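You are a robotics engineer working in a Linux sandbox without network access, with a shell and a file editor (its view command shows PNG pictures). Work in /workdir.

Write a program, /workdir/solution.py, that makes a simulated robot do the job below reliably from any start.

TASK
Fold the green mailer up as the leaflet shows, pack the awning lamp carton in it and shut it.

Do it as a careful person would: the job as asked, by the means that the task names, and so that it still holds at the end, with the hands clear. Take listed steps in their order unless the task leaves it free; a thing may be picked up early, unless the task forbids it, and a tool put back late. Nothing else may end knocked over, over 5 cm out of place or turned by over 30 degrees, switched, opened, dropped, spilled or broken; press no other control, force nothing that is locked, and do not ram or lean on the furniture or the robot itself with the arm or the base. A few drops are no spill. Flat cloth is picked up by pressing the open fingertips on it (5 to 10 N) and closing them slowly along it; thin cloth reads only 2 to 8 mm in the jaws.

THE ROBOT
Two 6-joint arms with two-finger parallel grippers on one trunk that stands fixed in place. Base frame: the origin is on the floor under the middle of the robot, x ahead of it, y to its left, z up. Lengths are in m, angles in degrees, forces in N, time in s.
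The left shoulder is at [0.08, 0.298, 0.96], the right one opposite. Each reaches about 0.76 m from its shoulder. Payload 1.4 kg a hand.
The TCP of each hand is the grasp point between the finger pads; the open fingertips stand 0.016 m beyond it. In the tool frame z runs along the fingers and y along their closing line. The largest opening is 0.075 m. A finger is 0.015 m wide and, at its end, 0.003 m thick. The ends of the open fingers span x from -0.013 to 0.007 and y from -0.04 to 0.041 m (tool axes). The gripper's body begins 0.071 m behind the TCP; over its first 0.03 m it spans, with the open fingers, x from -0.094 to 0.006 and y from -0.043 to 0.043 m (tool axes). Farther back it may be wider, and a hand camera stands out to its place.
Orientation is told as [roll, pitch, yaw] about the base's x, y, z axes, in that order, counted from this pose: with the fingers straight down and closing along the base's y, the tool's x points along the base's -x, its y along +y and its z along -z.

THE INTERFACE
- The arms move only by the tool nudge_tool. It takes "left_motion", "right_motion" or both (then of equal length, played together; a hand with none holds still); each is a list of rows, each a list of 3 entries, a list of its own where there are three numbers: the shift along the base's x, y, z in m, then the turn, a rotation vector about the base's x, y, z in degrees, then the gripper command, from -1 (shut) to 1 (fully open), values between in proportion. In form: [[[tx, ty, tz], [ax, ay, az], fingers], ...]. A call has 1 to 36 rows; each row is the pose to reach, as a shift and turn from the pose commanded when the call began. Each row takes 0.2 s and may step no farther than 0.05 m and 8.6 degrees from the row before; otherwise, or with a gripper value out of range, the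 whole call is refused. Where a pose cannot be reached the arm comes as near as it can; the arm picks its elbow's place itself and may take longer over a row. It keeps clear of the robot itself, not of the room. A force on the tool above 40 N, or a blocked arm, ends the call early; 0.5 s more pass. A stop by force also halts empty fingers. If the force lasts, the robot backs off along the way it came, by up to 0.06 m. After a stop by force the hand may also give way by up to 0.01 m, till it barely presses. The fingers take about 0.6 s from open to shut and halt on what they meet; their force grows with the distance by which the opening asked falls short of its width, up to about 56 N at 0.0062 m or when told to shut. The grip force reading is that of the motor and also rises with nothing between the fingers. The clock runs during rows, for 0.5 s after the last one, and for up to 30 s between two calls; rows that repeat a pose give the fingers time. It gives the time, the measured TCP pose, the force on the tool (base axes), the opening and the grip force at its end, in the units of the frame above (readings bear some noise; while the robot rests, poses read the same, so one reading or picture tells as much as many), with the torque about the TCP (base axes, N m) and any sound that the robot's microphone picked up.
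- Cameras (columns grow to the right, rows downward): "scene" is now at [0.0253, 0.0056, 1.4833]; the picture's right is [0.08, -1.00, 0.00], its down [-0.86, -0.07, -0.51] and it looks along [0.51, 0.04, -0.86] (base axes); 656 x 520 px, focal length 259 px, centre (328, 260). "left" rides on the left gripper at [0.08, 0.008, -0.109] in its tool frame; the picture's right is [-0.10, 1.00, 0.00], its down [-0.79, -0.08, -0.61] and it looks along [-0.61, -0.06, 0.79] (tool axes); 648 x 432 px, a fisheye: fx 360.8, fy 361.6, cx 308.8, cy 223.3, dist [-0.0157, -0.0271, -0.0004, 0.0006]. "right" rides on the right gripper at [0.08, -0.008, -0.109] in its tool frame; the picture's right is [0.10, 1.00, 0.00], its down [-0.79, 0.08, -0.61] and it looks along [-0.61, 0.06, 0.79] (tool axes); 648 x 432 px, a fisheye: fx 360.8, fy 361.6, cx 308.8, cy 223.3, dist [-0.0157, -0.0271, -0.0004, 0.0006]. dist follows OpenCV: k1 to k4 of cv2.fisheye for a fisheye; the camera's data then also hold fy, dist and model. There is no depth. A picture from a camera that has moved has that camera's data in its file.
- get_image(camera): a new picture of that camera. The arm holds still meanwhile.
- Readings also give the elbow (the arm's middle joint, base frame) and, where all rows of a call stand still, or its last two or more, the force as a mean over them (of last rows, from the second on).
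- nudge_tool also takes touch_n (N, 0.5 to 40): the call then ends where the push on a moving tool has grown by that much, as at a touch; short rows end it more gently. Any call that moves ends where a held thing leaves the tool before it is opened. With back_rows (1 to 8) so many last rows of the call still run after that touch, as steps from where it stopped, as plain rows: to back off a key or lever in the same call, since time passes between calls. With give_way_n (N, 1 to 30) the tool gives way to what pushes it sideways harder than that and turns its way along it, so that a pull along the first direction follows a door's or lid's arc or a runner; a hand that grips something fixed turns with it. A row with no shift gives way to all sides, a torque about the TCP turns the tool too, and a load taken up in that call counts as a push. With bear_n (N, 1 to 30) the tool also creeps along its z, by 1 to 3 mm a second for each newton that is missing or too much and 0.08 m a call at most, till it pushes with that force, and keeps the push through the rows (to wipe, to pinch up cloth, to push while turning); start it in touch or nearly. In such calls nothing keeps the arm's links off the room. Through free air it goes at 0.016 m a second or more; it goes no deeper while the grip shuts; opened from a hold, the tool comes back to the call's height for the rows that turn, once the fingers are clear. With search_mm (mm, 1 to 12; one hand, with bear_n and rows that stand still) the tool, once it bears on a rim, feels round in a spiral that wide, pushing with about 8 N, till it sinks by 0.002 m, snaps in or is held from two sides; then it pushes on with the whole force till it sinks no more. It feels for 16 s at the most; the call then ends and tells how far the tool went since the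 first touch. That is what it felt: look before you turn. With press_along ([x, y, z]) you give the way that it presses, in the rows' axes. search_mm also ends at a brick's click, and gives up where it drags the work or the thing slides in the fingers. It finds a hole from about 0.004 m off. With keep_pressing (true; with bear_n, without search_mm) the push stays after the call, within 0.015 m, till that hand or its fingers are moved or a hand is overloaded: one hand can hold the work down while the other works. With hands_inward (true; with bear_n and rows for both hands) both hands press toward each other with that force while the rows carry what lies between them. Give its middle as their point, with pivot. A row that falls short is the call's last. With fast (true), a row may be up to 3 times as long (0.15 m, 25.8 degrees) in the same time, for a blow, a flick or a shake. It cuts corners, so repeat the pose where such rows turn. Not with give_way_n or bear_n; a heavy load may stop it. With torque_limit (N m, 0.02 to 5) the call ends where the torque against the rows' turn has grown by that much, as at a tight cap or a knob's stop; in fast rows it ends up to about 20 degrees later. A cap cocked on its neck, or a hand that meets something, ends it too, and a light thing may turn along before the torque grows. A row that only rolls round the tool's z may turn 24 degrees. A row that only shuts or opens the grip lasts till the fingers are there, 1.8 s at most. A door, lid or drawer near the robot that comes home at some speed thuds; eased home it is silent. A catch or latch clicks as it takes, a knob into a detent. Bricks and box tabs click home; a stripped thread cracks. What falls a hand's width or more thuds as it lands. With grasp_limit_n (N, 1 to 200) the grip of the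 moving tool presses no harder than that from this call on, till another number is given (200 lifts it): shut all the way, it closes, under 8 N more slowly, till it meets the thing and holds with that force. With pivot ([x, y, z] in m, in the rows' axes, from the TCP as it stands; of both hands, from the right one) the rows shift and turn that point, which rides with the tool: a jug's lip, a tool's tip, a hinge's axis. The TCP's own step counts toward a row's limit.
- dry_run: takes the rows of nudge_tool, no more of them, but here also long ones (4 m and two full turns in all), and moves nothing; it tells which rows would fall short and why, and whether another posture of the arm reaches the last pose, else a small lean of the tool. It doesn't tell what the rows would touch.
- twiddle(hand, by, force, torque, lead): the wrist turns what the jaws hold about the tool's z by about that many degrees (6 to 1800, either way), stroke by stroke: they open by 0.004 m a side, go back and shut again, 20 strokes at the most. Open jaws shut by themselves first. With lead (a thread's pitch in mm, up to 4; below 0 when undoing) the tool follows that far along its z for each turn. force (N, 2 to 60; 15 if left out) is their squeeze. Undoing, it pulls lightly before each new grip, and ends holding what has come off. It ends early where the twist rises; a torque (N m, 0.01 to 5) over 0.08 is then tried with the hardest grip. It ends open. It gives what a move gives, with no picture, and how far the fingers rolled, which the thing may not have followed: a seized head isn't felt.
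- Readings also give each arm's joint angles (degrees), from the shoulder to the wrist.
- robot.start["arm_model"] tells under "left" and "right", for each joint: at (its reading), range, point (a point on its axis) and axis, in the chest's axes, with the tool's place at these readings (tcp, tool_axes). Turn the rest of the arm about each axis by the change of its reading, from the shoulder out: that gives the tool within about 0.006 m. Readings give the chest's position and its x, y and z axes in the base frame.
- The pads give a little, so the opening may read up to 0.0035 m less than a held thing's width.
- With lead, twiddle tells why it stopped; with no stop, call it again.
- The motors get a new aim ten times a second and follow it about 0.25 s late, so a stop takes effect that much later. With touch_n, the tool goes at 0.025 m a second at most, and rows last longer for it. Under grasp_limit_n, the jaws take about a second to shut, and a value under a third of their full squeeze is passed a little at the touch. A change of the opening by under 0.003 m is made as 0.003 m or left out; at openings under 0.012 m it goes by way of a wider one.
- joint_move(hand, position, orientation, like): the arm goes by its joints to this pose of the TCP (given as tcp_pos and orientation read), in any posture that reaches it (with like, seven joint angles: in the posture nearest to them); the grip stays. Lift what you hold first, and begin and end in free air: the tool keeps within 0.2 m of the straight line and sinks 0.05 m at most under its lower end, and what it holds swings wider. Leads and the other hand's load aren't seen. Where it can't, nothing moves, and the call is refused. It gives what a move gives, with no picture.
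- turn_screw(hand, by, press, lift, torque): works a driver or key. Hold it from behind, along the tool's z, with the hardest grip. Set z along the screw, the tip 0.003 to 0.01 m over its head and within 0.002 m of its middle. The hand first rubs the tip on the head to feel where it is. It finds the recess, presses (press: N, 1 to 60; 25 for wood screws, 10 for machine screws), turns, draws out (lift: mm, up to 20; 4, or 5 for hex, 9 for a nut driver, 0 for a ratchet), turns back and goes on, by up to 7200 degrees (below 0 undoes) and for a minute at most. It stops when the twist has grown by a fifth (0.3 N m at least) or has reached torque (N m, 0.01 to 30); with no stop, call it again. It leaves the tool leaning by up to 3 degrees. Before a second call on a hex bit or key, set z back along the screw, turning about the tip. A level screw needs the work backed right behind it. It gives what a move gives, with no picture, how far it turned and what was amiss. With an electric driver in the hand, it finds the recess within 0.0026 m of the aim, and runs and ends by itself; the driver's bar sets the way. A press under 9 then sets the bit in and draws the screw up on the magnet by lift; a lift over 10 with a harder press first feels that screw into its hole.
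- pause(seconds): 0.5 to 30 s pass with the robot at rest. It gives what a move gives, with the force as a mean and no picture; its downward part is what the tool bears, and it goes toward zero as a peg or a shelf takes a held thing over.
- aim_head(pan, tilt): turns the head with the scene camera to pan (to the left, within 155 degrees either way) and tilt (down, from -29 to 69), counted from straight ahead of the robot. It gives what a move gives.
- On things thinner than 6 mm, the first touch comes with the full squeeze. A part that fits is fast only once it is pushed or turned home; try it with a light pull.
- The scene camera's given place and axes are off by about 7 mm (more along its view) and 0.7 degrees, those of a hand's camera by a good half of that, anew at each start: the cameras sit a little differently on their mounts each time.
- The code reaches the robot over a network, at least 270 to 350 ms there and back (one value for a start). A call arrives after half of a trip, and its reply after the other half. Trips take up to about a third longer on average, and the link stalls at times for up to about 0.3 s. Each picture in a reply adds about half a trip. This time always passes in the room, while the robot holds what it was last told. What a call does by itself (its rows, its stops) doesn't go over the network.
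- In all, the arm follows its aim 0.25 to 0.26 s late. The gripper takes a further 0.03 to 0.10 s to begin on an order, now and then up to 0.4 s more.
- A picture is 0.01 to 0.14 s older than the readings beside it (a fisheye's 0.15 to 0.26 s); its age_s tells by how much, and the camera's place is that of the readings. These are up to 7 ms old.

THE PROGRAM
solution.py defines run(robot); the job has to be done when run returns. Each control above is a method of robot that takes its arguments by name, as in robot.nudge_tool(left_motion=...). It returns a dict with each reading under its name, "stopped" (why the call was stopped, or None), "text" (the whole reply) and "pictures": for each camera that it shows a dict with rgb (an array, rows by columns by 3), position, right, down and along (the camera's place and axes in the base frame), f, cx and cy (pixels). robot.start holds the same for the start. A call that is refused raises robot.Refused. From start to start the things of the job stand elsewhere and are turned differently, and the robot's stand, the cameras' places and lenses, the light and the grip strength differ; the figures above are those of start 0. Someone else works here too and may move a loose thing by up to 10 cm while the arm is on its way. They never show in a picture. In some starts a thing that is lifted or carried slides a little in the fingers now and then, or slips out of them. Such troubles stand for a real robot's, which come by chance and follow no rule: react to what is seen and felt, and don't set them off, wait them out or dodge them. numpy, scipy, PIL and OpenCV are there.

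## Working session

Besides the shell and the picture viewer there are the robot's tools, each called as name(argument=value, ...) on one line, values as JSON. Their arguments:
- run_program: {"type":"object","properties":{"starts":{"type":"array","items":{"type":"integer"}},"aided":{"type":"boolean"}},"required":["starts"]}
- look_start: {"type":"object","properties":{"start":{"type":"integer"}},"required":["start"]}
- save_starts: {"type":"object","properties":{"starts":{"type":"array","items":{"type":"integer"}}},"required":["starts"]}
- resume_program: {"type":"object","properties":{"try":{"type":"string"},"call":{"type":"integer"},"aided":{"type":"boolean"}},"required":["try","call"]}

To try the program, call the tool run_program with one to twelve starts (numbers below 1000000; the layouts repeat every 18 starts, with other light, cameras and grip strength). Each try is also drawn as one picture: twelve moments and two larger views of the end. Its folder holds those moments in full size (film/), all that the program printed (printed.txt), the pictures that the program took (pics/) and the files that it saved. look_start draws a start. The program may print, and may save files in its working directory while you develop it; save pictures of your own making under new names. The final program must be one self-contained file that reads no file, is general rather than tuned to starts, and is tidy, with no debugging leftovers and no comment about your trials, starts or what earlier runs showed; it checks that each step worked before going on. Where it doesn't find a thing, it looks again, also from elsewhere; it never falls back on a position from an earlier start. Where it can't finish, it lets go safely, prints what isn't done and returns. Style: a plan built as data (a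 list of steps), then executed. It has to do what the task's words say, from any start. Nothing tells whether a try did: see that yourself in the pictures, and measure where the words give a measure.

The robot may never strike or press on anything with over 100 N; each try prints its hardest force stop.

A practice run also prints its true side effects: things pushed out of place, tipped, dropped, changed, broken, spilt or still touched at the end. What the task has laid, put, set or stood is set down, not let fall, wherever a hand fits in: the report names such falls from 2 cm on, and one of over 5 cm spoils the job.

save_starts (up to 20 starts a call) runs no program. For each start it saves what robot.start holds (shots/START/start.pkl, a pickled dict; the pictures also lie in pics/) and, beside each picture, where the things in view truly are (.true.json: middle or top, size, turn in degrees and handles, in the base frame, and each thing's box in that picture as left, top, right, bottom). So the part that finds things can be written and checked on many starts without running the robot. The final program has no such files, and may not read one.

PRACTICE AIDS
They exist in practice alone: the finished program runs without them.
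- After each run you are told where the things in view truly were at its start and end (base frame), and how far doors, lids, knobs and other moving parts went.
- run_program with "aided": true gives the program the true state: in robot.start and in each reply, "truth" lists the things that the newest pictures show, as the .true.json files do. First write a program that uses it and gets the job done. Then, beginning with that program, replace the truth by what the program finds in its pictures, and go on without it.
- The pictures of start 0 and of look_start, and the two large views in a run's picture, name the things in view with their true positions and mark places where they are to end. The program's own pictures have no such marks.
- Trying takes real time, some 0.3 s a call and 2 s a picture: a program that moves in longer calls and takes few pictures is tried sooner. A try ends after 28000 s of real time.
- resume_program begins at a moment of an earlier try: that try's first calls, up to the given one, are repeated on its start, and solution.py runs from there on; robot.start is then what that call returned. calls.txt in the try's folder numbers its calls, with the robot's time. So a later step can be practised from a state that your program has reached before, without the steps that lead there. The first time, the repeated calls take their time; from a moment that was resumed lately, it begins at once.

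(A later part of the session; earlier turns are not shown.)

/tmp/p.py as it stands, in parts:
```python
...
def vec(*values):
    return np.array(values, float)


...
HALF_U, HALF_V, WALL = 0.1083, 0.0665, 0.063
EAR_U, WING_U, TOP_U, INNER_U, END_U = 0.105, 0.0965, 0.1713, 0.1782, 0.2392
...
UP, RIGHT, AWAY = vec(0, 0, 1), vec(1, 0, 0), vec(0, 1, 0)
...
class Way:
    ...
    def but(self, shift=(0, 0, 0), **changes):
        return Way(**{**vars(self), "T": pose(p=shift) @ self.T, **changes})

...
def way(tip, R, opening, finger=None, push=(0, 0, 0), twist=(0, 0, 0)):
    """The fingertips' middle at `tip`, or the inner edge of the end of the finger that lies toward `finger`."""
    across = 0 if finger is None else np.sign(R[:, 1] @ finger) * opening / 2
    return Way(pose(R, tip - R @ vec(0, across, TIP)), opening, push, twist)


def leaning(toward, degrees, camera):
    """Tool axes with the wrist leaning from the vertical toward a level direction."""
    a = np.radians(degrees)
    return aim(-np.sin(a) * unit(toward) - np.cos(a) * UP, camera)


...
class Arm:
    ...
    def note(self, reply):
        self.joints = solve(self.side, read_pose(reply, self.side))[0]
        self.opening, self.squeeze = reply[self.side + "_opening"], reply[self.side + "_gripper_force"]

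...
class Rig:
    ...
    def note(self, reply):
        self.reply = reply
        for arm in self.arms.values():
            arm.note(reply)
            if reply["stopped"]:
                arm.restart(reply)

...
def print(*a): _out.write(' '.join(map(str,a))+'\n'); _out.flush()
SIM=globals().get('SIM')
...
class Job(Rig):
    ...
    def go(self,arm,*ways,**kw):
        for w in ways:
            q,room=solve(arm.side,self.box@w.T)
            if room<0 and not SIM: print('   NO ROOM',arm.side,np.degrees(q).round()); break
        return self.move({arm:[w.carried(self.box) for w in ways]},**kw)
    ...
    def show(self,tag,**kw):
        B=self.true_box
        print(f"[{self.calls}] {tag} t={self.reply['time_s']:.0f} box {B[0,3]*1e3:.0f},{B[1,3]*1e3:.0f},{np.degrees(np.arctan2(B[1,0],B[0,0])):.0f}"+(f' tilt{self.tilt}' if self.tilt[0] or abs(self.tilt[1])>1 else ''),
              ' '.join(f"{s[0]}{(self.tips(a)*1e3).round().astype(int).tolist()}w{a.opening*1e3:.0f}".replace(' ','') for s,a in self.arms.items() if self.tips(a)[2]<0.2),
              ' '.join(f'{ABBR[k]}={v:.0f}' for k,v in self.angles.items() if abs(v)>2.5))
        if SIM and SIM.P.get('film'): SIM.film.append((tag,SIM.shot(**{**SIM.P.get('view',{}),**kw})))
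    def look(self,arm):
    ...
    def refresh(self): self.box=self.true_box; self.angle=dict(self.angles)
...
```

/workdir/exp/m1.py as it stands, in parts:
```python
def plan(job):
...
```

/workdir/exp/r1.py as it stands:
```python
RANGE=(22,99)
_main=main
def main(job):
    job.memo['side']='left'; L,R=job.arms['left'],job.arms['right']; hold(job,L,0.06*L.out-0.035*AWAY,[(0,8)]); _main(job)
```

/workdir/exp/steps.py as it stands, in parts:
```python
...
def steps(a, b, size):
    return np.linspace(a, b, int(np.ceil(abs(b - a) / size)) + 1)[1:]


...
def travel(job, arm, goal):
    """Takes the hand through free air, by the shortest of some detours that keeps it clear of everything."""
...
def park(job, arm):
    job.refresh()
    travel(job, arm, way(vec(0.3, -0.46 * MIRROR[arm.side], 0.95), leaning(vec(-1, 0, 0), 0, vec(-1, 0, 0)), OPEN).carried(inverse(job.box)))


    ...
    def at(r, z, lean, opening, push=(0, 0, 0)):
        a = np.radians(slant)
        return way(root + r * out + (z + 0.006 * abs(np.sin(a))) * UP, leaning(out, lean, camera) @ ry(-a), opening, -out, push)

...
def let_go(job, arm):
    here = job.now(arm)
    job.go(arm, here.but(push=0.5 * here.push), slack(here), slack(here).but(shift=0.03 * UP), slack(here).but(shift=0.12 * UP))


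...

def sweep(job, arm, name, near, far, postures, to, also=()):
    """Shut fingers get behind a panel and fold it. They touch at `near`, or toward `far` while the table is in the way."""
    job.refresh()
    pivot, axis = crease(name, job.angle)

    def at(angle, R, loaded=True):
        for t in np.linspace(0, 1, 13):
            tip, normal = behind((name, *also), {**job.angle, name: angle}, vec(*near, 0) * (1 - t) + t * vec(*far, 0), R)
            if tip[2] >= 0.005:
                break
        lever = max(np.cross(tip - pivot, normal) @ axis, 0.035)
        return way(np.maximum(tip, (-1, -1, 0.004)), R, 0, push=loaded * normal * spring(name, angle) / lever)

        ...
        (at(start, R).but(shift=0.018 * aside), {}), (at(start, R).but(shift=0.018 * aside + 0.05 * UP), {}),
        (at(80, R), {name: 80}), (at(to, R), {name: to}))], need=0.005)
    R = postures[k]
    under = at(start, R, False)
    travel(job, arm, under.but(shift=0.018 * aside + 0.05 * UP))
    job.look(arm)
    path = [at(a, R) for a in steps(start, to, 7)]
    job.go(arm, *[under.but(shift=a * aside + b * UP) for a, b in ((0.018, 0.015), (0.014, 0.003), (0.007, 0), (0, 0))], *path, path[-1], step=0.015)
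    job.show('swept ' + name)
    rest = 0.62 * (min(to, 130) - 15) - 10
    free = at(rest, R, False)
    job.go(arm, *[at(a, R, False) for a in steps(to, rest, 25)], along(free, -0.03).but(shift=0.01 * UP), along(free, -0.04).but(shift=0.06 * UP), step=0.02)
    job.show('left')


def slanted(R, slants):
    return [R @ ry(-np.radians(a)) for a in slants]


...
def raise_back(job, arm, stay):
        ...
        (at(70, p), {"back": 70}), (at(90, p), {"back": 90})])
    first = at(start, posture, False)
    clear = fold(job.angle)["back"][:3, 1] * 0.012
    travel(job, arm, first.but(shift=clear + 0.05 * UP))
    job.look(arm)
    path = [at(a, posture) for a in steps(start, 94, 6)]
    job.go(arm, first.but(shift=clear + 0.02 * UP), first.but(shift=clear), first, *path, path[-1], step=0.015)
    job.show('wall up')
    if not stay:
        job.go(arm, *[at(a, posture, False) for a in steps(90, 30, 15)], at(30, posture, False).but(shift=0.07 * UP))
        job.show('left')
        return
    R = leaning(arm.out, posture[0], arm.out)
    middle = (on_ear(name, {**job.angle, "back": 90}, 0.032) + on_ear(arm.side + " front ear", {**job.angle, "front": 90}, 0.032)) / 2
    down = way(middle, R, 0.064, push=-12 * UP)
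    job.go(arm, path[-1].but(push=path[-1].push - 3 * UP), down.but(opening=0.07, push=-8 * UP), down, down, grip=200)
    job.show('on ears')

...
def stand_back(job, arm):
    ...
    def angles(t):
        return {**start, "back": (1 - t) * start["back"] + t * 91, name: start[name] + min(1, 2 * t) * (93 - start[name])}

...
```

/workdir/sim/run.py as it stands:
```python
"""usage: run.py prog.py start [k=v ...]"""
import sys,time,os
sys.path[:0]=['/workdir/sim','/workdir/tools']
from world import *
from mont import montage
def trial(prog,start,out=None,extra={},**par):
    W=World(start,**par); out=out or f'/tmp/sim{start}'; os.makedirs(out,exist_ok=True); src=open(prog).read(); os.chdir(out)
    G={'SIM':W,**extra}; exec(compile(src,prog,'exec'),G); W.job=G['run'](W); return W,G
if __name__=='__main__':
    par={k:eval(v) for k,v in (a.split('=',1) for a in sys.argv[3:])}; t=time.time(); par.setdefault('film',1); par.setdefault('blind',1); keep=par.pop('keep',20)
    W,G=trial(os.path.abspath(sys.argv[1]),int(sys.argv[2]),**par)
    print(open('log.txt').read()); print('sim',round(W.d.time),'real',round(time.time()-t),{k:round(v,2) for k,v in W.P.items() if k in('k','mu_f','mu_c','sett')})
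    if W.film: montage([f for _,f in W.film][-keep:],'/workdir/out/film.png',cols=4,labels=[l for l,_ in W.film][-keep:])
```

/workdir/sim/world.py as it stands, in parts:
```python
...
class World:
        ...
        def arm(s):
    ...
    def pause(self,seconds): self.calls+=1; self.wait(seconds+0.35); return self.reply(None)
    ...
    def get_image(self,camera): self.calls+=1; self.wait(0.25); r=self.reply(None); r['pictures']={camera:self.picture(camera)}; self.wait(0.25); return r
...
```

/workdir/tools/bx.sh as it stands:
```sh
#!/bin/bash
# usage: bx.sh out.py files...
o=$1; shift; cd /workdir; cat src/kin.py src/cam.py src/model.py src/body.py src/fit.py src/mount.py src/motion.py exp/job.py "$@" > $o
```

View /workdir/out/film.png

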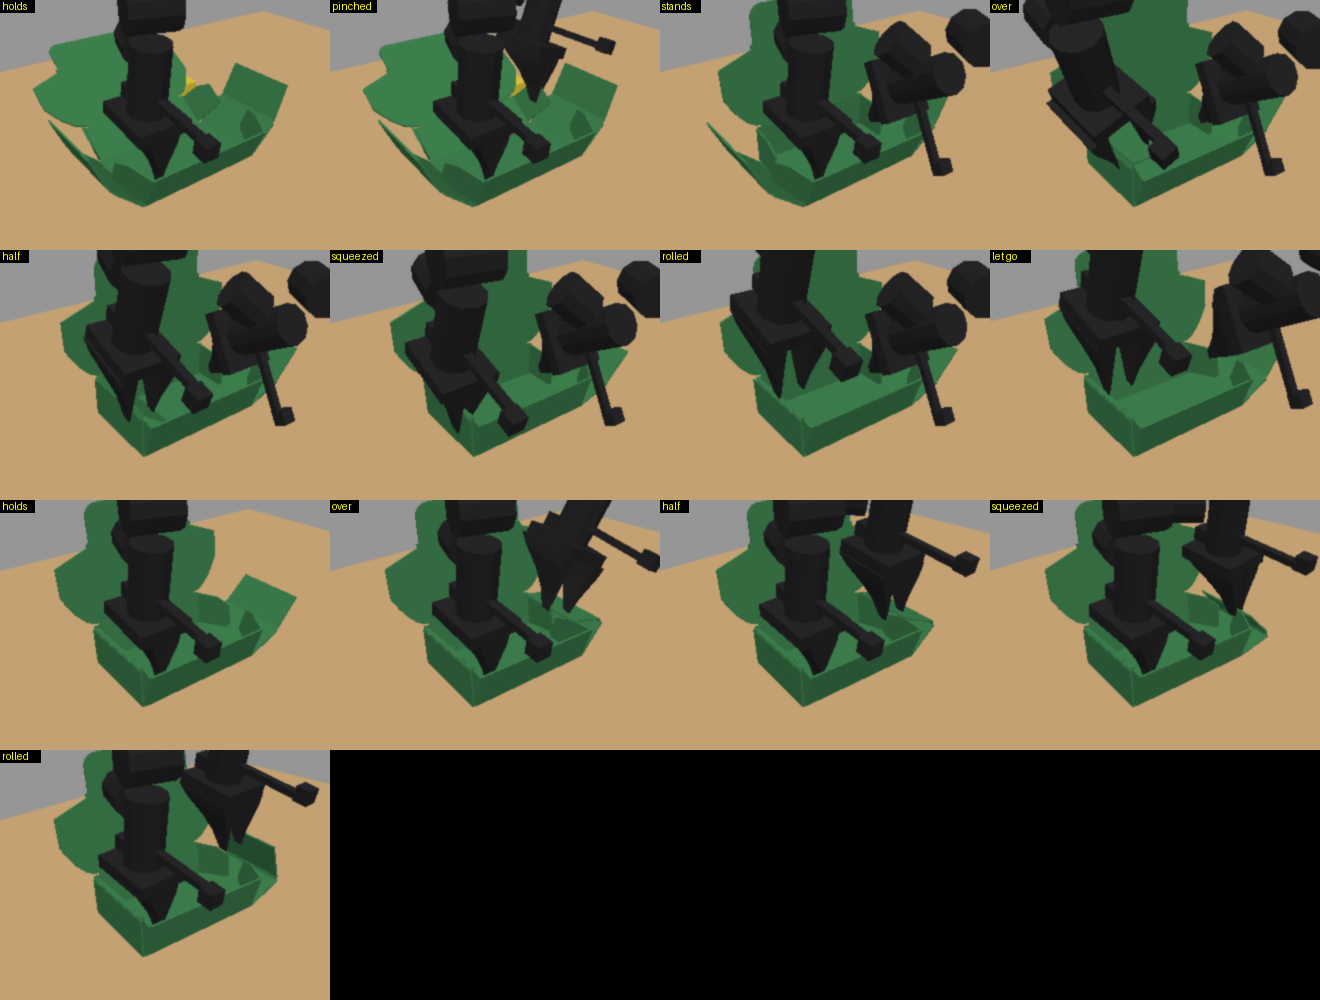

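```bash
cd /workdir; sed -i 's/min(1, 2 \* t) \* (93 - start\[name\])/min(1, 2 * t) * (108 - start[name])/' exp/steps.py
tools/bx.sh /tmp/p.py exp/steps.py exp/m1.py exp/r1.py; python3 sim/run.py /tmp/p.py 2 keep=16 place="(0.385,0.14,-90)" angles="$(cat /tmp/A)" 2>&1 | cut -c1-200
tools/bx.sh /tmp/p.py exp/steps.py exp/m1.py; for s in 3 13; do python3 sim/run.py /tmp/p.py $s film=0 > /tmp/o$s.txt 2>&1 & done; wait; for s in 3 13; do grep -v "left t=\|tilted\|pinched\|== " /tmp/o$s.txt | cut -c1-170; done
```

```text
[3] holds t=6 box 385,140,-90 l[-61,-37,4]w0 r[607,-28,191]w75 front=68 back=35 lid=-5 LFE=68 LBE=68 LO=45 LT=5 LI=18 RFE=68 RBE=68 RO=44 RT=5 RI=18
== 22 stand_back right
   option 6 of 10 -0.005
[6] pinched t=12 box 385,140,-90 l[-61,-37,4]w0 r[118,70,43]w2 front=68 back=35 lid=-5 LFE=68 LBE=68 LO=45 LT=5 LI=18 RFE=68 RBE=68 RO=44 RT=5 RI=18
   TEXT 7 out of reach, approached as far as the arm can: row 9 (the arm would meet the other arm) 
[7] stands t=16 box 385,140,-90 l[-61,-37,4]w0 r[99,53,42]w2 front=68 back=56 lid=-4 LFE=68 LBE=68 LO=45 LT=5 LI=18 RFE=68 RBE=100 RO=44 RT=5 RI=18
== 23 let_go left
   TEXT 8 out of reach, approached as far as the arm can: row 1 (the arm would meet the other arm) 
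== 24 roll left
   travel spare 0.0 [np.float64(-0.011), np.float64(0.019)]
[11] over t=27 box 393,138,-89 l[-88,-26,67]w52 r[97,44,38]w2 front=66 back=64 lid=-3 LFE=96 LBE=100 LO=88 LT=24 LI=61 RFE=68 RBE=102 RO=44 RT=5 RI=18
[12] half t=29 box 397,138,-88 l[-80,-24,64]w39 r[96,41,36]w2 front=71 back=68 lid=-3 LFE=114 LBE=119 LO=99 LT=13 LI=78 RFE=69 RBE=103 RO=44 RT=5 RI=18
   TEXT 13 stopped in row 11 (left hand): force 15 N, lag 0.093
[13] squeezed t=32 box 445,134,-98 tilt(2, 4) l[-102,-17,75]w0 r[99,29,39]w0 front=72 back=78 LFE=87 LBE=87 LO=80 LT=39 LI=60 RFE=70 RBE=98 RO=44 RT=5 RI=18
   TEXT 14 stopped in row 4 (left hand): force 22 N, lag 0.091
[14] rolled t=34 box 444,141,-99 tilt(2, 3) l[-89,-15,75]w35 r[99,26,37]w1 front=74 back=82 LFE=86 LBE=86 LO=74 LT=38 LI=66 RFE=71 RBE=95 RO=43 RT=5 RI=18
== 25 unpinch right
[15] let go t=36 box 446,143,-103 l[-86,-19,77]w35 r[99,9,112]w30 front=73 back=72 LFE=82 LBE=82 LO=69 LT=40 LI=61 RFE=71 RBE=70 RO=44 RT=5 RI=18
== 26 park right
== 27 hold left
   option 0 of 1 0.008
   travel spare 0.0 [np.float64(-0.008), np.float64(0.017)]
   TEXT 19 stopped in row 12 (left hand): force 37 N, lag 0.080
[19] holds t=46 box 425,19,-97 l[-176,-28,59]w2 front=68 back=36 lid=-5 LFE=68 LBE=68 LT=20 LI=72 RFE=68 RBE=68 RO=45 RT=5 RI=18
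== 28 roll right
[22] over t=55 box 425,20,-97 l[-175,-28,59]w2 r[86,-31,65]w52 front=67 back=31 lid=-4 LFE=68 LBE=68 LT=31 LI=62 RFE=102 RBE=104 RO=93 RT=24 RI=59
[23] half t=57 box 425,20,-97 l[-175,-28,59]w2 r[81,-30,63]w39 front=71 back=29 lid=-4 LFE=68 LBE=68 LT=31 LI=61 RFE=114 RBE=111 RO=99 RT=17 RI=78
[24] squeezed t=60 box 426,21,-97 l[-175,-28,59]w2 r[86,-29,64]w28 front=74 back=28 LFE=68 LBE=68 LT=31 LI=61 RFE=118 RBE=113 RO=99 RT=14 RI=83
[25] rolled t=62 box 426,21,-97 l[-175,-28,59]w2 r[112,-31,89]w35 front=70 back=31 lid=-5 LFE=68 LBE=68 LT=31 LI=61 RFE=82 RBE=73 RO=71 RT=21 RI=63

sim 62 real 8 {'k': 0.96, 'mu_f': 0.79, 'mu_c': 0.57, 'sett': 0.59}
   TEXT 9 stopped in row 1 (left hand): force 42 N, lag 0.045
[9] pried left back ear t=15 box 387,226,-101 l[-142,94,30]w75 
   option 8 of 12 0.013
[12] holds t=23 box 387,226,-101 l[-142,94,30]w75 r[51,-16,7]w0 
   option 4 of 11 0.011
   travel spare 0.0 [np.float64(-0.005), np.float64(0.011)]
[15] swept left back ear t=34 box 388,226,-102 l[-87,95,28]w0 r[49,-15,7]w0 LBE=131
   option 1 of 9 0.015
[19] wall up t=48 box 386,227,-101 l[-110,29,61]w75 r[49,-14,7]w0 back=78 lid=-4 LBE=58
   TEXT 21 stopped in row 1 (right hand): force 10 N, lag 0.090
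   travel spare 0.0 [np.float64(-0.0), np.float64(0.038)]
   option 2 of 10 0.031
[27] dragged t=66 box 386,201,-91 l[-131,72,99]w40 back=29 lid=-6 LBE=73
[35] pried front t=82 box 389,200,-91 l[-40,-105,77]w75 front=17 back=30 lid=-6 LBE=72
[43] pried left inner t=98 box 389,205,-91 l[-209,-41,77]w75 front=17 back=29 lid=-6 LBE=72 LI=16
[46] holds t=106 box 389,205,-91 l[-209,-41,77]w75 r[61,18,6]w0 front=17 back=29 lid=-6 LBE=72 LI=15
   option 3 of 5 0.011
   TEXT 49 out of reach, approached as far as the arm can: row 1 (left: the arm would meet the robot's body) 
[49] swept front t=117 box 389,205,-91 l[-40,-17,38]w0 r[60,19,6]w0 front=17 back=29 lid=-6 LBE=72 LI=15
   option 2 of 3 0.002
   travel spare 0.0 [np.float64(0.07), np.float64(0.002)]
[53] swept left front ear t=134 box 389,204,-91 l[-80,-93,43]w0 r[59,19,6]w0 front=6 back=29 lid=-6 LFE=130 LBE=72 LI=15
[57] swept left outer t=148 box 389,204,-91 l[-114,-29,50]w0 r[58,19,6]w0 front=17 back=29 lid=-6 LFE=88 LBE=89 LO=89 LT=9 LI=16
   TEXT 59 out of reach, approached as far as the arm can: row 7 (right: out of reach [ 49.  68. -66. -19. -17. -28.]) 
   TEXT 60 out of reach, approached as far as the arm can: row 1 (right: out of reach [ 49.  68. -66. -19. -17. -28.]) 
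   option 5 of 8 0.012
   travel spare 0.0 [np.float64(-0.009), np.float64(0.02)]
   TEXT 61 out of reach, approached as far as the arm can: row 1 (right: out of reach [ 49.  68. -66. -19. -17. -28.]) 
   TEXT 65 out of reach, approached as far as the arm can: row 7 (right: the arm would meet the robot's body) 
   TEXT 66 out of reach, approached as far as the arm can: row 1 (right: the arm would meet the robot's body) 
   TEXT 67 out of reach, approached as far as the arm can: row 1 (right: the arm would meet the robot's body) 
[68] pried right inner t=171 box 389,204,-91 r[212,-39,80]w75 front=17 back=29 lid=-6 LFE=72 LBE=72 LO=45 LT=8 LI=16 RI=14
[72] holds t=181 box 389,204,-91 l[-61,-37,4]w0 front=18 back=29 lid=-6 LFE=72 LBE=72 LO=45 LT=8 LI=16 RI=15
[75] swept right front ear t=193 box 390,205,-91 l[-60,-37,4]w0 r[84,-103,38]w0 front=9 back=28 lid=-6 LFE=72 LBE=72 LO=45 LT=8 LI=16 RFE=131 RI=15
[79] swept right back ear t=208 box 390,205,-91 l[-60,-36,4]w0 r[80,89,46]w0 front=18 back=21 lid=-6 LFE=72 LBE=72 LO=45 LT=8 LI=16 RFE=72 RBE=130 RI=15
[83] swept right outer t=219 box 390,207,-90 l[-60,-36,4]w0 r[101,-28,71]w0 front=16 back=24 lid=-7 LFE=72 LBE=72 LO=45 LT=8 LI=16 RFE=94 RBE=101 RO=90 RT=64 RI=14
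   option 9 of 10 -0.033
   travel spare 0.0 [np.float64(0.052), np.float64(-0.0)]
   TEXT 87 out of reach, approached as far as the arm can: row 5 (right: out of reach [ 37.  77. -63. -29. -10.  41.]) 
   TEXT 88 out of reach, approached as far as the arm can: row 8 (right: out of reach [ 52.  81. -70. -19.  32.  65.]) 
[88] stands t=233 box 384,199,-97 tilt(23, 26) l[-60,-36,16]w0 r[97,67,104]w3 front=24 back=26 lid=-4 LFE=72 LBE=72 LO=45 LT=8 LI=16 RFE=66 RBE=104 RO=62 RT=48 RI=67
   TEXT 89 out of reach, approached as far as the arm can: row 1 (the arm would meet the other arm) 
   option 0 of 7 0.002
   travel spare -0.002 [np.float64(0.013), np.float64(0.02)]
[92] over t=243 box 364,213,-100 l[-81,-40,58]w52 r[96,99,64]w4 front=18 back=25 lid=-6 LFE=72 LBE=56 LT=8 LI=15 RFE=65 RBE=103 RO=57 RT=64 RI=50
[93] half t=246 box 364,213,-100 l[-83,-38,37]w39 r[95,98,65]w4 front=17 back=26 lid=-6 LFE=72 LBE=56 LT=8 LI=15 RFE=65 RBE=104 RO=57 RT=66 RI=48
[94] squeezed t=249 box 364,215,-101 tilt(1, 1) l[-97,-40,23]w0 r[96,97,67]w3 front=17 back=27 lid=-6 LFE=72 LBE=56 LO=-3 LT=8 LI=15 RFE=64 RBE=103 RO=56 RT=66 RI=48
[95] rolled t=251 box 364,216,-101 tilt(1, 2) l[-95,-42,93]w35 r[97,97,68]w3 front=17 back=28 lid=-6 LFE=71 LBE=56 LO=-5 LT=8 LI=15 RFE=62 RBE=102 RO=54 RT=66 RI=48
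[96] let go t=253 box 320,247,-106 tilt(1, 2) l[-73,1,93]w35 r[100,88,79]w30 front=16 back=28 lid=-6 LFE=71 LBE=56 LO=-4 LT=7 LI=15 RFE=68 RBE=84 RO=47 RT=61 RI=38
   travel spare 0.0 [np.float64(-0.012), np.float64(0.038)]
   TEXT 100 out of reach, approached as far as the arm can: row 8 (left: the arm would meet the robot's body) 
[100] holds t=264 box 319,247,-106 tilt(1, 2) l[-60,-35,24]w0 front=17 back=27 lid=-6 LFE=72 LBE=56 LO=-5 LT=8 LI=15 RFE=72 RBE=72 RO=44 RT=57 RI=35
   option 0 of 7 -0.007
   TEXT 101 out of reach, approached as far as the arm can: row 1 (left: the arm would meet the robot's body) 
   TEXT 103 out of reach, approached as far as the arm can: row 1 (left: the arm would meet the robot's body) 
[103] over t=272 box 319,247,-106 tilt(1, 2) l[-60,-35,24]w0 front=17 back=27 lid=-6 LFE=72 LBE=56 LO=-5 LT=8 LI=15 RFE=72 RBE=72 RO=44 RT=57 RI=35
   TEXT 104 out of reach, approached as far as the arm can: row 1 (left: the arm would meet the robot's body) 
[104] half t=274 box 319,247,-106 tilt(1, 2) l[-60,-35,24]w0 front=17 back=27 lid=-6 LFE=72 LBE=56 LO=-5 LT=8 LI=15 RFE=72 RBE=72 RO=44 RT=57 RI=35
   TEXT 105 out of reach, approached as far as the arm can: row 1 (left: the arm would meet the robot's body) 
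[105] squeezed t=277 box 319,247,-106 tilt(1, 2) l[-60,-35,24]w0 front=17 back=27 lid=-6 LFE=72 LBE=56 LO=-5 LT=8 LI=15 RFE=72 RBE=72 RO=44 RT=57 RI=35
   TEXT 106 out of reach, approached as far as the arm can: row 1 (left: the arm would meet the robot's body) 
[106] rolled t=279 box 319,247,-106 tilt(1, 2) l[-60,-35,24]w0 front=17 back=27 lid=-6 LFE=72 LBE=56 LO=-5 LT=8 LI=15 RFE=72 RBE=72 RO=44 RT=57 RI=35

sim 279 real 24 {'k': 0.85, 'mu_f': 0.77, 'mu_c': 0.57, 'sett': 0.63}
[9] pried left back ear t=16 box 307,179,-85 l[-145,93,77]w75 LBE=16
[12] holds t=24 box 307,179,-85 l[-145,93,77]w75 r[51,-17,6]w0 LBE=18
[15] swept left back ear t=33 box 307,179,-85 l[-81,94,33]w0 r[51,-17,6]w0 LBE=130
   option 2 of 9 0.018
[19] wall up t=47 box 305,180,-84 l[-117,22,64]w75 r[51,-17,6]w0 back=69 LBE=71
[27] dragged t=67 box 386,186,-90 l[-136,103,93]w40 back=27 lid=-4 LBE=70
   travel spare 0.0 [np.float64(-0.0), np.float64(0.041)]
[35] pried front t=83 box 389,186,-91 l[-40,-106,77]w75 front=15 back=26 lid=-4 LBE=69
[43] pried left inner t=100 box 390,184,-90 l[-215,-39,78]w75 front=16 back=26 lid=-4 LBE=69 LI=17
[46] holds t=108 box 390,184,-90 l[-215,-39,78]w75 r[61,18,6]w0 front=16 back=26 lid=-4 LBE=69 LI=17
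   option 3 of 5 0.014
[49] swept front t=118 box 394,185,-92 l[-37,-43,35]w0 r[61,18,6]w0 front=130 back=26 lid=-4 LBE=69 LI=17
   option 1 of 3 0.012
[53] swept left front ear t=135 box 395,184,-92 l[-90,-48,46]w0 r[60,18,6]w0 front=75 back=26 lid=-4 LFE=130 LBE=69 LI=17
[57] swept left outer t=149 box 395,182,-92 l[-104,-24,73]w0 r[59,18,6]w0 front=70 back=24 lid=-3 LFE=102 LBE=93 LO=84 LT=59 LI=24
   option 3 of 8 0.001
[68] pried right inner t=174 box 394,179,-91 r[209,-40,81]w75 front=68 back=26 lid=-4 LFE=69 LBE=69 LO=25 LT=37 LI=18 RI=15
[72] holds t=183 box 394,179,-91 l[-59,-39,4]w0 front=69 back=25 lid=-4 LFE=69 LBE=69 LO=25 LT=37 LI=18 RI=15
[75] swept right front ear t=196 box 394,179,-91 l[-60,-39,4]w0 r[91,-48,42]w0 front=77 back=25 lid=-4 LFE=69 LBE=69 LO=25 LT=37 LI=18 RFE=130 RI=15
[79] swept right back ear t=209 box 394,180,-91 l[-59,-39,4]w0 r[84,92,41]w0 front=69 back=18 lid=-4 LFE=69 LBE=69 LO=25 LT=37 LI=18 RFE=69 RBE=130 RI=15
[83] swept right outer t=220 box 395,190,-90 l[-59,-39,4]w0 r[112,-26,73]w0 front=70 back=24 lid=-4 LFE=69 LBE=69 LO=25 LT=37 LI=18 RFE=92 RBE=84 RO=72 RT=62 RI=31
   option 8 of 10 -0.022
   travel spare -0.005 [np.float64(0.014), np.float64(0.021)]
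   TEXT 88 out of reach, approached as far as the arm can: row 9 (right: out of reach [ 52.  75. -63. -25.  30.  53.]) stopped in row 15 (right hand): force 41 N, lag 0.0
[88] stands t=233 box 399,196,-92 l[-51,-42,5]w0 r[96,48,45]w1 front=69 back=60 LFE=69 LBE=69 LO=24 LT=36 LI=17 RFE=69 RBE=104 RO=22 RT=38 RI=17
   TEXT 89 out of reach, approached as far as the arm can: row 1 (the arm would meet the other arm) 
   travel spare 0.0 [np.float64(-0.008), np.float64(0.023)]
   TEXT 90 out of reach, approached as far as the arm can: row 1 (the arm would meet the other arm) 
[92] over t=243 box 411,191,-98 l[-113,-36,58]w53 r[95,58,54]w1 front=69 back=41 lid=-3 LFE=86 LBE=86 LO=24 LT=73 LI=55 RFE=70 RBE=101 RO=22 RT=38 RI=17
[93] half t=245 box 408,209,-100 l[-94,-34,38]w39 r[98,61,54]w1 front=69 back=37 lid=-4 LFE=90 LBE=90 LO=19 LT=76 LI=76 RFE=69 RBE=97 RO=22 RT=38 RI=17
[94] squeezed t=249 box 403,209,-100 l[-106,-28,20]w1 r[99,64,55]w1 front=75 back=34 lid=-4 LFE=88 LBE=69 LO=25 LT=37 LI=38 RFE=69 RBE=98 RO=22 RT=38 RI=17
[95] rolled t=251 box 405,221,-101 l[-94,-31,91]w35 r[100,67,57]w1 front=68 back=31 lid=-4 LFE=70 LBE=70 LO=24 LT=37 LI=39 RFE=69 RBE=95 RO=22 RT=37 RI=17
[96] let go t=253 box 412,242,-103 tilt(26, 29) l[-70,-36,92]w35 r[126,23,111]w30 front=69 back=28 LFE=69 LBE=69 LO=24 LT=37 LI=38 RFE=69 RBE=56 RO=22 RT=38 RI=17
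[100] holds t=263 box 405,245,-103 l[-57,-31,4]w0 front=69 back=25 lid=-4 LFE=69 LBE=69 LO=25 LT=37 LI=38 RFE=69 RBE=54 RO=22 RT=38 RI=17
   option 6 of 7 -0.015
   travel spare 0.0 [np.float64(0.038), np.float64(-0.008)]
   TEXT 101 out of reach, approached as far as the arm can: row 14 (right: the arm would meet the robot's body) 
   TEXT 103 out of reach, approached as far as the arm can: row 1 (right: the arm would meet the robot's body) 
[103] over t=272 box 405,245,-103 l[-57,-32,4]w0 r[78,-28,84]w53 front=70 back=20 lid=-4 LFE=69 LBE=69 LO=25 LT=37 LI=38 RFE=106 RBE=84 RO=66 RT=65 RI=39
   TEXT 104 out of reach, approached as far as the arm can: row 5 (right: out of reach [ 64.  78. -71. -15.  29.  69.]) 
[104] half t=275 box 405,245,-103 l[-57,-32,4]w0 r[96,-26,72]w39 front=72 back=21 lid=-5 LFE=69 LBE=69 LO=25 LT=37 LI=38 RFE=85 RBE=68 RO=53 RT=66 RI=41
[105] squeezed t=278 box 406,246,-103 l[-57,-32,4]w0 r[110,-25,72]w16 front=77 back=21 lid=-4 LFE=69 LBE=69 LO=25 LT=37 LI=38 RFE=71 RBE=53 RO=39 RT=67 RI=46
[106] rolled t=279 box 406,246,-103 l[-57,-32,4]w0 r[105,-27,110]w35 front=70 back=25 lid=-4 LFE=69 LBE=69 LO=25 LT=37 LI=38 RFE=71 RBE=52 RO=38 RT=41 RI=32

sim 280 real 22 {'k': 1.32, 'mu_f': 0.96, 'mu_c': 0.57, 'sett': 0.6}
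```

```bash
cd /workdir; python3 - <<'E'
s=open('exp/job.py').read()
s=s.replace("""        if SIM and SIM.P.get('film'):""","""        if not SIM and globals().get('PICS') and tag not in ('tilted','pinched'):
            for c in PICS: self.note(self.robot.get_image(camera=c))
        if SIM and SIM.P.get('film'):""")
open('exp/job.py','w').write(s)
s=open('exp/steps.py').read()
s=s.replace("(108 - start[name])","(98 - start[name])")
s=s.replace("""    if not stay:
        job.go(arm, *[at(a, posture, False)""","""    if callable(stay): stay(); stay=False
    if not stay:
        job.go(arm, *[at(a, posture, False)""")
open('exp/steps.py','w').write(s)
E
cat > exp/x1.py <<'E'
PICS=('scene',)
def push_lid(job,arm,u):
    job.refresh(); R=leaning(-AWAY,30,-AWAY if False else arm.out)
    v=HALF_V+0.15/np.tan(np.radians(max(60,job.angle['back'])))
    w=way(vec(u,v-0.03,0.16),R,0); travel(job,arm,w)
    for d in (0.05,0.08,0.11,0.14):
        job.go(arm,w.but(shift=d*AWAY-0.25*d*UP),step=0.02); job.show(f'lid pushed {d}')
    job.go(arm,w); job.show('lid left')
def main(job):
    x=job.box[0,3]; P=plan(job); L=job.arms['left']; R=job.arms['right']; o=L.out
    def do(*ks):
        for k in ks:
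            f,*args=P[k] if isinstance(k,int) else k; print('==',k if isinstance(k,int) else '',f.__name__,args[0].side); f(job,*args)
    if abs(x-0.342)<0.005: do(*range(25),(push_lid,L,-0.03),25,26,27,28)
    elif x>0.38: do(0,8,9,(hold,R,-0.06*o+0.0*AWAY,P[10][3]),11,12,24,(park,L),(let_go,R))
    else:
        def wait():
            for i in range(4): job.note(job.robot.pause(seconds=30))
            job.show('waited')
        def lid(): let_go(job,R); push_lid(job,R,0.05); park(job,R)
        do(0,1,2,3,4,(raise_back,L,wait),(raise_back,L,lid))
E
tools/bx.sh /tmp/p.py exp/steps.py exp/m1.py exp/x1.py;  for s in 4 5; do python3 sim/run.py /tmp/p.py $s film=0 > /tmp/o$s.txt 2>&1 & done; wait; for s in 4 5; do grep -v "tilted\|pinched\|== " /tmp/o$s.txt | cut -c1-170; done;  python3 sim/run.py /tmp/p.py 2 film=0 | tail -32 | cut -c1-200
```

```text
   option 0 of 1 -0.025
[9] pried front t=18 box 430,76,-111 l[-41,-109,77]w75 front=17
[17] pried left inner t=34 box 429,77,-110 l[-212,-39,76]w75 front=17 LI=14
[20] holds t=42 box 429,77,-110 l[-212,-39,76]w75 r[62,-1,6]w0 front=17 LI=14
   TEXT 23 out of reach, approached as far as the arm can: row 3 (left: the arm would meet the robot's body) 
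[23] swept front t=52 box 436,77,-113 l[-40,-45,32]w0 r[61,-1,6]w0 front=130 LI=14
[24] left t=55 box 436,77,-113 l[-36,-123,128]w0 r[61,-2,6]w0 front=68 LI=14
   option 1 of 3 0.007
[27] swept left front ear t=68 box 436,77,-113 l[-90,-50,45]w0 r[61,-2,6]w0 front=71 LFE=130 LI=14
[28] left t=71 box 436,77,-113 l[-159,-51,141]w0 r[61,-2,6]w0 front=68 LFE=69 LI=14
   option 1 of 7 0.016
   travel spare 0.0 [np.float64(0.016), np.float64(-0.051)]
   TEXT 29 out of reach, approached as far as the arm can: row 23 (left: out of reach [ 17.  82. -67.  -2.  38.  39.]) 
   TEXT 31 out of reach, approached as far as the arm can: row 1 (left: out of reach [ 15.  90. -75.  -3.  39.  37.]) 
[31] over t=84 box 436,77,-113 l[-86,-32,53]w52 r[60,-2,6]w0 front=68 LFE=86 LI=14
[32] half t=86 box 436,77,-113 l[-88,-36,29]w39 r[60,-2,6]w0 front=69 LFE=89 LI=14
[33] squeezed t=90 box 437,77,-113 l[-105,-34,16]w2 r[60,-2,6]w0 front=70 LFE=90 LI=14
[34] rolled t=92 box 436,78,-115 l[-105,-35,86]w35 r[59,-1,6]w0 front=66 LFE=70 LI=14

sim 97 real 9 {'k': 1.37, 'mu_f': 0.85, 'mu_c': 0.6, 'sett': 0.59}
[9] pried left back ear t=15 box 272,159,-77 l[-148,93,76]w75 LBE=16
[12] holds t=24 box 272,159,-77 l[-148,93,76]w75 r[52,-17,6]w0 LBE=17
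[15] swept left back ear t=34 box 272,159,-77 l[-81,94,33]w0 r[51,-16,6]w0 LBE=131
[16] left t=36 box 272,159,-77 l[-155,92,127]w0 r[50,-16,6]w0 LBE=71
   option 2 of 9 0.015
   TEXT 19 out of reach, approached as far as the arm can: row 17 (left: the arm would meet the robot's body) 
[19] wall up t=47 box 270,160,-76 l[-114,36,68]w75 r[50,-15,6]w0 back=54 lid=-3 LBE=76
[20] left t=49 box 270,160,-76 l[-115,69,126]w75 r[50,-15,6]w0 back=17 lid=-4 LBE=72
   option 2 of 9 0.011
   TEXT 23 out of reach, approached as far as the arm can: row 13 (left: the arm would meet the robot's body) 
[23] wall up t=56 box 270,160,-76 l[-115,37,68]w75 r[50,-15,6]w0 back=53 lid=-3 LBE=76
[27] waited t=177 box 269,160,-75 l[-118,14,63]w75 r[48,-12,6]w0 back=17 lid=-4 LBE=70
[28] left t=179 box 269,160,-75 l[-117,66,126]w75 r[48,-12,6]w0 back=17 lid=-4 LBE=68
   option 2 of 9 0.009
   TEXT 31 out of reach, approached as far as the arm can: row 14 (left: the arm would meet the robot's body) 
[31] wall up t=186 box 269,160,-75 l[-117,37,67]w75 r[48,-12,6]w0 back=53 lid=-3 LBE=76
   TEXT 32 out of reach, approached as far as the arm can: row 1 (left: the arm would meet the robot's body) 
   TEXT 33 out of reach, approached as far as the arm can: row 1 (left: the arm would meet the robot's body) 
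   TEXT 34 out of reach, approached as far as the arm can: row 1 (left: the arm would meet the robot's body) 
[34] lid pushed 0.05 t=193 box 253,134,-60 tilt(13, 15) l[-125,73,64]w75 r[78,177,143]w0 back=17 lid=-5 LBE=72
   TEXT 35 out of reach, approached as far as the arm can: row 1 (right: out of reach [ 56.  74. -75. -21.  15. -54.]) 
[35] lid pushed 0.08 t=195 box 253,133,-60 tilt(13, 15) l[-125,73,64]w75 r[99,183,130]w0 back=17 lid=-4 LBE=72
   TEXT 36 out of reach, approached as far as the arm can: row 1 (right: out of reach [ 54.  76. -75. -23.  15. -56.]) 
[36] lid pushed 0.11 t=196 box 253,133,-60 tilt(13, 14) l[-126,73,64]w75 r[116,195,120]w0 back=17 lid=-4 LBE=72
   TEXT 37 out of reach, approached as far as the arm can: row 1 (right: out of reach [ 53.  77. -75. -25.  14. -57.]) 
[37] lid pushed 0.14 t=198 box 252,133,-60 tilt(12, 14) l[-126,73,64]w75 r[132,205,110]w0 back=17 lid=-4 LBE=72
   TEXT 38 out of reach, approached as far as the arm can: row 1 (left: the arm would meet the robot's body) 
[38] lid left t=199 box 252,133,-60 tilt(12, 14) l[-126,73,64]w75 r[132,205,110]w0 back=17 lid=-4 LBE=72
   TEXT 39 out of reach, approached as far as the arm can: row 1 (left: the arm would meet the robot's body) 
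   TEXT 40 out of reach, approached as far as the arm can: row 1 (left: the arm would meet the robot's body) 
[40] left t=206 box 253,134,-60 tilt(14, 16) l[-113,64,128]w75 r[132,205,110]w75 back=17 lid=-4 LBE=70

sim 206 real 18 {'k': 1.28, 'mu_f': 0.94, 'mu_c': 0.53, 'sett': 0.6}
   option 4 of 7 0.012
[92] over t=243 box 386,140,-94 l[-75,-32,82]w51 r[102,31,22]w2 front=72 back=91 LFE=118 LBE=90 LO=90 LT=72 LI=11 RFE=61 RBE=95 RO=33 RT=4 RI=14
[93] half t=246 box 391,141,-97 l[-79,-13,71]w38 r[104,32,21]w2 front=75 back=91 LFE=121 LBE=90 LO=90 LT=71 LI=19 RFE=58 RBE=92 RO=25 RT=4 RI=15
   TEXT 94 stopped in row 8 (left hand): force 21 N, lag 0.078
[94] squeezed t=248 box 397,145,-101 l[-92,0,72]w10 r[106,32,21]w2 front=79 back=91 LFE=106 LBE=90 LO=88 LT=67 LI=27 RFE=55 RBE=88 RO=19 RT=4 RI=15
   TEXT 95 stopped in row 4 (left hand): force 22 N, lag 0.084
[95] rolled t=250 box 399,145,-102 l[-91,3,73]w35 r[107,33,21]w2 front=79 back=90 LFE=87 LBE=89 LO=78 LT=66 LI=35 RFE=57 RBE=87 RO=20 RT=4 RI=15
==  push_lid left
   travel spare 0.0 [np.float64(-0.003), np.float64(-0.014)]
   TEXT 96 out of reach, approached as far as the arm can: row 20 (the arm would meet the other arm) 
[97] lid pushed 0.05 t=257 box 399,146,-103 l[-25,92,155]w0 r[107,34,23]w2 front=74 back=88 lid=-14 LFE=70 LBE=84 LO=42 LT=39 LI=18 RFE=58 RBE=87 RO=28 RT=4 RI=14
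[98] lid pushed 0.08 t=258 box 399,146,-103 l[-25,116,145]w0 r[107,35,23]w2 front=72 back=87 lid=-28 LFE=69 LBE=84 LO=42 LT=39 LI=18 RFE=59 RBE=87 RO=30 RT=4 RI=14
[99] lid pushed 0.11 t=259 box 400,146,-103 l[-27,142,134]w0 r[107,35,23]w2 front=71 back=86 lid=-43 LFE=69 LBE=83 LO=42 LT=39 LI=18 RFE=60 RBE=86 RO=32 RT=4 RI=14
[100] lid pushed 0.14 t=261 box 400,146,-103 l[-28,172,128]w0 r[107,36,24]w2 front=70 back=85 lid=-54 LFE=69 LBE=82 LO=42 LT=39 LI=18 RFE=62 RBE=86 RO=32 RT=4 RI=14
   TEXT 101 out of reach, approached as far as the arm can: row 4 (the arm would meet the other arm) 
[101] lid left t=262 box 400,147,-103 l[-26,70,155]w0 r[107,36,24]w2 front=70 back=85 lid=-27 LFE=68 LBE=81 LO=42 LT=39 LI=18 RFE=63 RBE=86 RO=32 RT=4 RI=14
== 25 unpinch right
   TEXT 102 out of reach, approached as far as the arm can: row 1 (the arm would meet the other arm) 
[102] let go t=264 box 394,153,-104 l[-21,77,155]w0 r[114,17,48]w30 front=68 back=36 lid=-29 LFE=68 LBE=69 LO=43 LT=39 LI=18 RFE=66 RBE=70 RO=32 RT=4 RI=14
== 26 park right
   travel spare -0.003 [np.float64(0.007), np.float64(0.038)]
   TEXT 103 out of reach, approached as far as the arm can: row 1 (right: the arm would meet the robot's body) 
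== 27 hold left
[106] holds t=278 box 394,153,-104 l[-59,-39,4]w0 front=68 back=35 lid=-29 LFE=68 LBE=68 LO=44 LT=39 LI=18 RFE=68 RBE=68 RO=32 RT=4 RI=14
== 28 roll right
   option 0 of 7 0.008
[109] over t=287 box 394,154,-103 l[-59,-39,4]w0 r[74,-24,85]w52 front=66 back=30 lid=-29 LFE=68 LBE=68 LO=43 LT=39 LI=18 RFE=106 RBE=102 RO=85 RT=53 RI=32
[110] half t=290 box 394,154,-103 l[-59,-39,4]w0 r[76,-23,73]w38 front=69 back=29 lid=-28 LFE=68 LBE=68 LO=43 LT=39 LI=18 RFE=110 RBE=104 RO=86 RT=52 RI=39
[111] squeezed t=293 box 395,154,-103 l[-59,-39,4]w0 r[78,-21,68]w0 front=78 back=29 lid=-29 LFE=73 LBE=68 LO=40 LT=39 LI=18 RFE=130 RBE=116 RO=98 RT=55 RI=33
[112] rolled t=294 box 395,154,-103 l[-59,-39,4]w0 r[110,-25,91]w35 front=70 back=30 lid=-29 LFE=70 LBE=68 LO=43 LT=39 LI=18 RFE=78 RBE=72 RO=61 RT=48 RI=43

sim 295 real 26 {'k': 0.96, 'mu_f': 0.79, 'mu_c': 0.57, 'sett': 0.59}
```

```bash
cd /workdir; python3 - <<'E'
s=open('exp/steps.py').read()
s=s.replace("def sweep(job, arm, name, near, far, postures, to, also=()):","def sweep(job, arm, name, near, far, postures, to, also=(), holds=()):")
s=s.replace("""    job.show('swept ' + name)
""","""    job.show('swept ' + name)
    for seconds in holds:
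        job.go(arm, *[at(a, R, False) for a in steps(to, 50, 20)], step=0.02)
        job.show('eased')
        job.go(arm, *[at(a, R) for a in steps(50, to, 15)], path[-1], step=0.02)
        for _ in range(seconds // 30): job.note(job.robot.pause(seconds=30))
        job.show(f'held {seconds}')
""")
open('exp/steps.py','w').write(s)
E
cat > exp/x1.py <<'E'
PICS=('scene',)
def main(job):
    x=job.box[0,3]; P=plan(job); L=job.arms['left']; R=job.arms['right']; o=L.out; m=-1; across=P[10][3]
    def do(*ks):
        for k in ks:
            f,*args=P[k] if isinstance(k,int) else k; print('==',k if isinstance(k,int) else '',f.__name__,args[0].side); f(job,*args)
    if abs(x-0.342)<0.002: do(*range(29))
    elif abs(x-0.422)<0.002: do(0,8,9,(hold,R,-0.06*o+0.0*AWAY,across),11,12,13,24,(park,L),(let_go,R))
    elif abs(x-0.406)<0.002: do(0,8,(hold,R,-0.06*o+0.03*AWAY,across),(*P[11][:-1],150,(),(0,30,90)))
    else:
        do(0,(pry,L,'left wing',o*WING_U+0.205*AWAY,o,0.0542,-AWAY),
           (hold,R,-0.03*o+0.05*AWAY,across),
           (sweep,L,'left wing',(m*0.135,0.2),(m*0.150,0.2),slanted(leaning(o,40,-AWAY),range(0,41,4)),138),(let_go,R),(park,R),
           (pry,L,'back',o*0.1085+HALF_V*AWAY,AWAY,0.0615,-o,(0,)),
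           (hold,R,-0.04*o-0.045*AWAY,[(b,l) for l in (35,45) for b in (30,50,70)]),
           (sweep,L,'back',(m*0.095,0.115),(m*0.101,0.129),slanted(leaning(o,40,-AWAY),range(0,41,4)),138,('lid',)),(let_go,R),(park,R),(park,L))
E
tools/bx.sh /tmp/p.py exp/steps.py exp/m1.py exp/x1.py;  for s in 4 15; do python3 sim/run.py /tmp/p.py $s film=0 > /tmp/o$s.txt 2>&1 & done; wait; for s in 4 15; do grep -v "tilted\|pinched\|== " /tmp/o$s.txt | cut -c1-170; done;  python3 sim/run.py /tmp/p.py 13 | cut -c1-200
```

```text
   option 0 of 1 -0.025
[9] pried front t=18 box 430,76,-111 l[-41,-109,77]w75 front=17
[17] pried left inner t=34 box 429,77,-110 l[-212,-39,76]w75 front=17 LI=14
[20] holds t=42 box 429,77,-110 l[-212,-39,76]w75 r[62,-1,6]w0 front=17 LI=14
   TEXT 23 out of reach, approached as far as the arm can: row 3 (left: the arm would meet the robot's body) 
[23] swept front t=52 box 436,77,-113 l[-40,-45,32]w0 r[61,-1,6]w0 front=130 LI=14
[24] left t=55 box 436,77,-113 l[-36,-123,128]w0 r[61,-2,6]w0 front=68 LI=14
   option 1 of 3 0.007
[27] swept left front ear t=68 box 436,77,-113 l[-90,-50,45]w0 r[61,-2,6]w0 front=71 LFE=130 LI=14
[28] left t=71 box 436,77,-113 l[-159,-51,141]w0 r[61,-2,6]w0 front=68 LFE=69 LI=14
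   option 2 of 9 0.008
[31] swept left outer t=82 box 436,76,-113 l[-114,-29,49]w0 r[60,-2,6]w0 front=64 LFE=90 LO=89 LT=8 LI=15
[32] left t=85 box 436,76,-113 l[-190,-41,96]w0 r[60,-2,6]w0 front=67 LFE=69 LO=41 LT=8 LI=15
   option 1 of 7 0.015
   travel spare 0.0 [np.float64(-0.001), np.float64(0.002)]
[35] over t=93 box 436,76,-113 l[-83,-32,65]w52 r[60,-2,6]w0 front=67 LFE=108 LO=95 LT=26 LI=54
[36] half t=95 box 436,76,-113 l[-82,-31,61]w39 r[60,-2,6]w0 front=72 LFE=115 LO=99 LT=20 LI=79
   TEXT 37 stopped in row 9 (left hand): force 39 N, lag 0.041click
[37] squeezed t=98 box 440,75,-114 tilt(1, 1) l[-108,-30,44]w9 r[54,-5,8]w0 front=76 LFE=90 LO=88 LT=91 LI=91
[38] rolled t=100 box 435,80,-113 l[-99,-35,87]w35 r[57,2,8]w0 front=66 LFE=90 LO=88 LT=90 LI=90

sim 105 real 10 {'k': 1.37, 'mu_f': 0.85, 'mu_c': 0.6, 'sett': 0.59}
   option 0 of 1 -0.141
   travel spare 0.0 [np.float64(0.045), np.float64(-0.141)]
[9] pried front t=25 box 406,113,-55 l[-31,-153,82]w75 
   option 2 of 12 0.021
[12] holds t=34 box 406,113,-55 l[-31,-153,82]w75 r[60,28,6]w0 
   option 1 of 5 -0.15
   travel spare 0.0 [np.float64(0.008), np.float64(-0.133)]
   TEXT 13 out of reach, approached as far as the arm can: row 9 (the arm would meet the other arm) 
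   TEXT 14 out of reach, approached as far as the arm can: row 1 (the arm would meet the other arm) 
   TEXT 15 out of reach, approached as far as the arm can: row 1 (left: the arm would meet the robot's body) 
   TEXT 17 out of reach, approached as far as the arm can: row 1 (left: the arm would meet the robot's body) 
[18] swept front t=69 box 406,114,-55 l[-71,-55,6]w0 r[60,29,6]w0 
   TEXT 19 out of reach, approached as far as the arm can: row 11 (left: the arm would meet the robot's body) 
[19] eased t=78 box 406,114,-55 l[-60,-70,41]w0 r[60,29,6]w0 
   TEXT 20 out of reach, approached as far as the arm can: row 8 (left: out of reach [-54.  18.  45. -66. -25. 126.]) 
[20] held 0 t=88 box 406,114,-55 l[-71,-56,6]w0 r[60,29,6]w0 
   TEXT 21 out of reach, approached as far as the arm can: row 11 (left: the arm would meet the robot's body) 
[21] eased t=97 box 406,114,-55 l[-60,-70,41]w0 r[60,30,6]w0 
   TEXT 22 out of reach, approached as far as the arm can: row 8 (left: out of reach [-54.  18.  45. -66. -25. 126.]) 
[23] held 30 t=138 box 406,114,-55 l[-68,-54,6]w0 r[59,30,6]w0 
   TEXT 24 out of reach, approached as far as the arm can: row 11 (left: the arm would meet the robot's body) 
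[24] eased t=147 box 406,114,-55 l[-60,-70,41]w0 r[59,30,6]w0 
   TEXT 25 out of reach, approached as far as the arm can: row 8 (left: out of reach [-54.  18.  45. -66. -25. 126.]) 
[28] held 90 t=248 box 407,114,-55 l[-67,-54,6]w0 r[58,30,6]w0 
   TEXT 29 out of reach, approached as far as the arm can: row 11 (left: the arm would meet the robot's body) 
[29] left t=257 box 407,114,-55 l[-60,-78,148]w0 r[58,30,6]w0 

sim 258 real 17 {'k': 1.22, 'mu_f': 0.94, 'mu_c': 0.5, 'sett': 0.58}
== 0 park right
==  pry left
   option 1 of 11 0.038
[8] tilted t=14 box 306,182,-85 l[-118,201,21]w50 LW=41
[9] pried left wing t=16 box 305,178,-86 l[-139,204,77]w75 LW=16
==  hold right
[12] holds t=24 box 305,178,-86 l[-139,204,77]w75 r[32,49,6]w0 LW=17
==  sweep left
[15] swept left wing t=34 box 305,178,-87 l[-74,201,31]w0 r[31,49,6]w0 LW=130
[16] left t=37 box 305,178,-87 l[-148,209,119]w0 r[31,49,6]w0 LW=70
==  let_go right
==  park right
==  pry left
   travel spare 0.0 [np.float64(0.001), np.float64(0.019)]
[25] tilted t=57 box 303,177,-86 tilt(7, 8) l[-109,85,18]w47 back=8 LW=69
[26] pried back t=60 box 300,176,-85 l[-108,110,76]w75 back=8 lid=-4 LW=69
==  hold right
   option 2 of 6 0.04
[29] holds t=68 box 300,175,-85 l[-108,110,76]w75 r[42,-46,7]w0 back=7 lid=-4 LW=69
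==  sweep left
[32] swept back t=79 box 300,176,-85 l[-95,12,31]w0 r[41,-45,7]w0 back=7 lid=-4 LW=69
[33] left t=82 box 300,176,-85 l[-121,103,126]w0 r[40,-45,7]w0 back=8 lid=-4 LW=69
==  let_go right
==  park right
==  park left

sim 91 real 8 {'k': 1.32, 'mu_f': 0.96, 'mu_c': 0.57, 'sett': 0.6}
```

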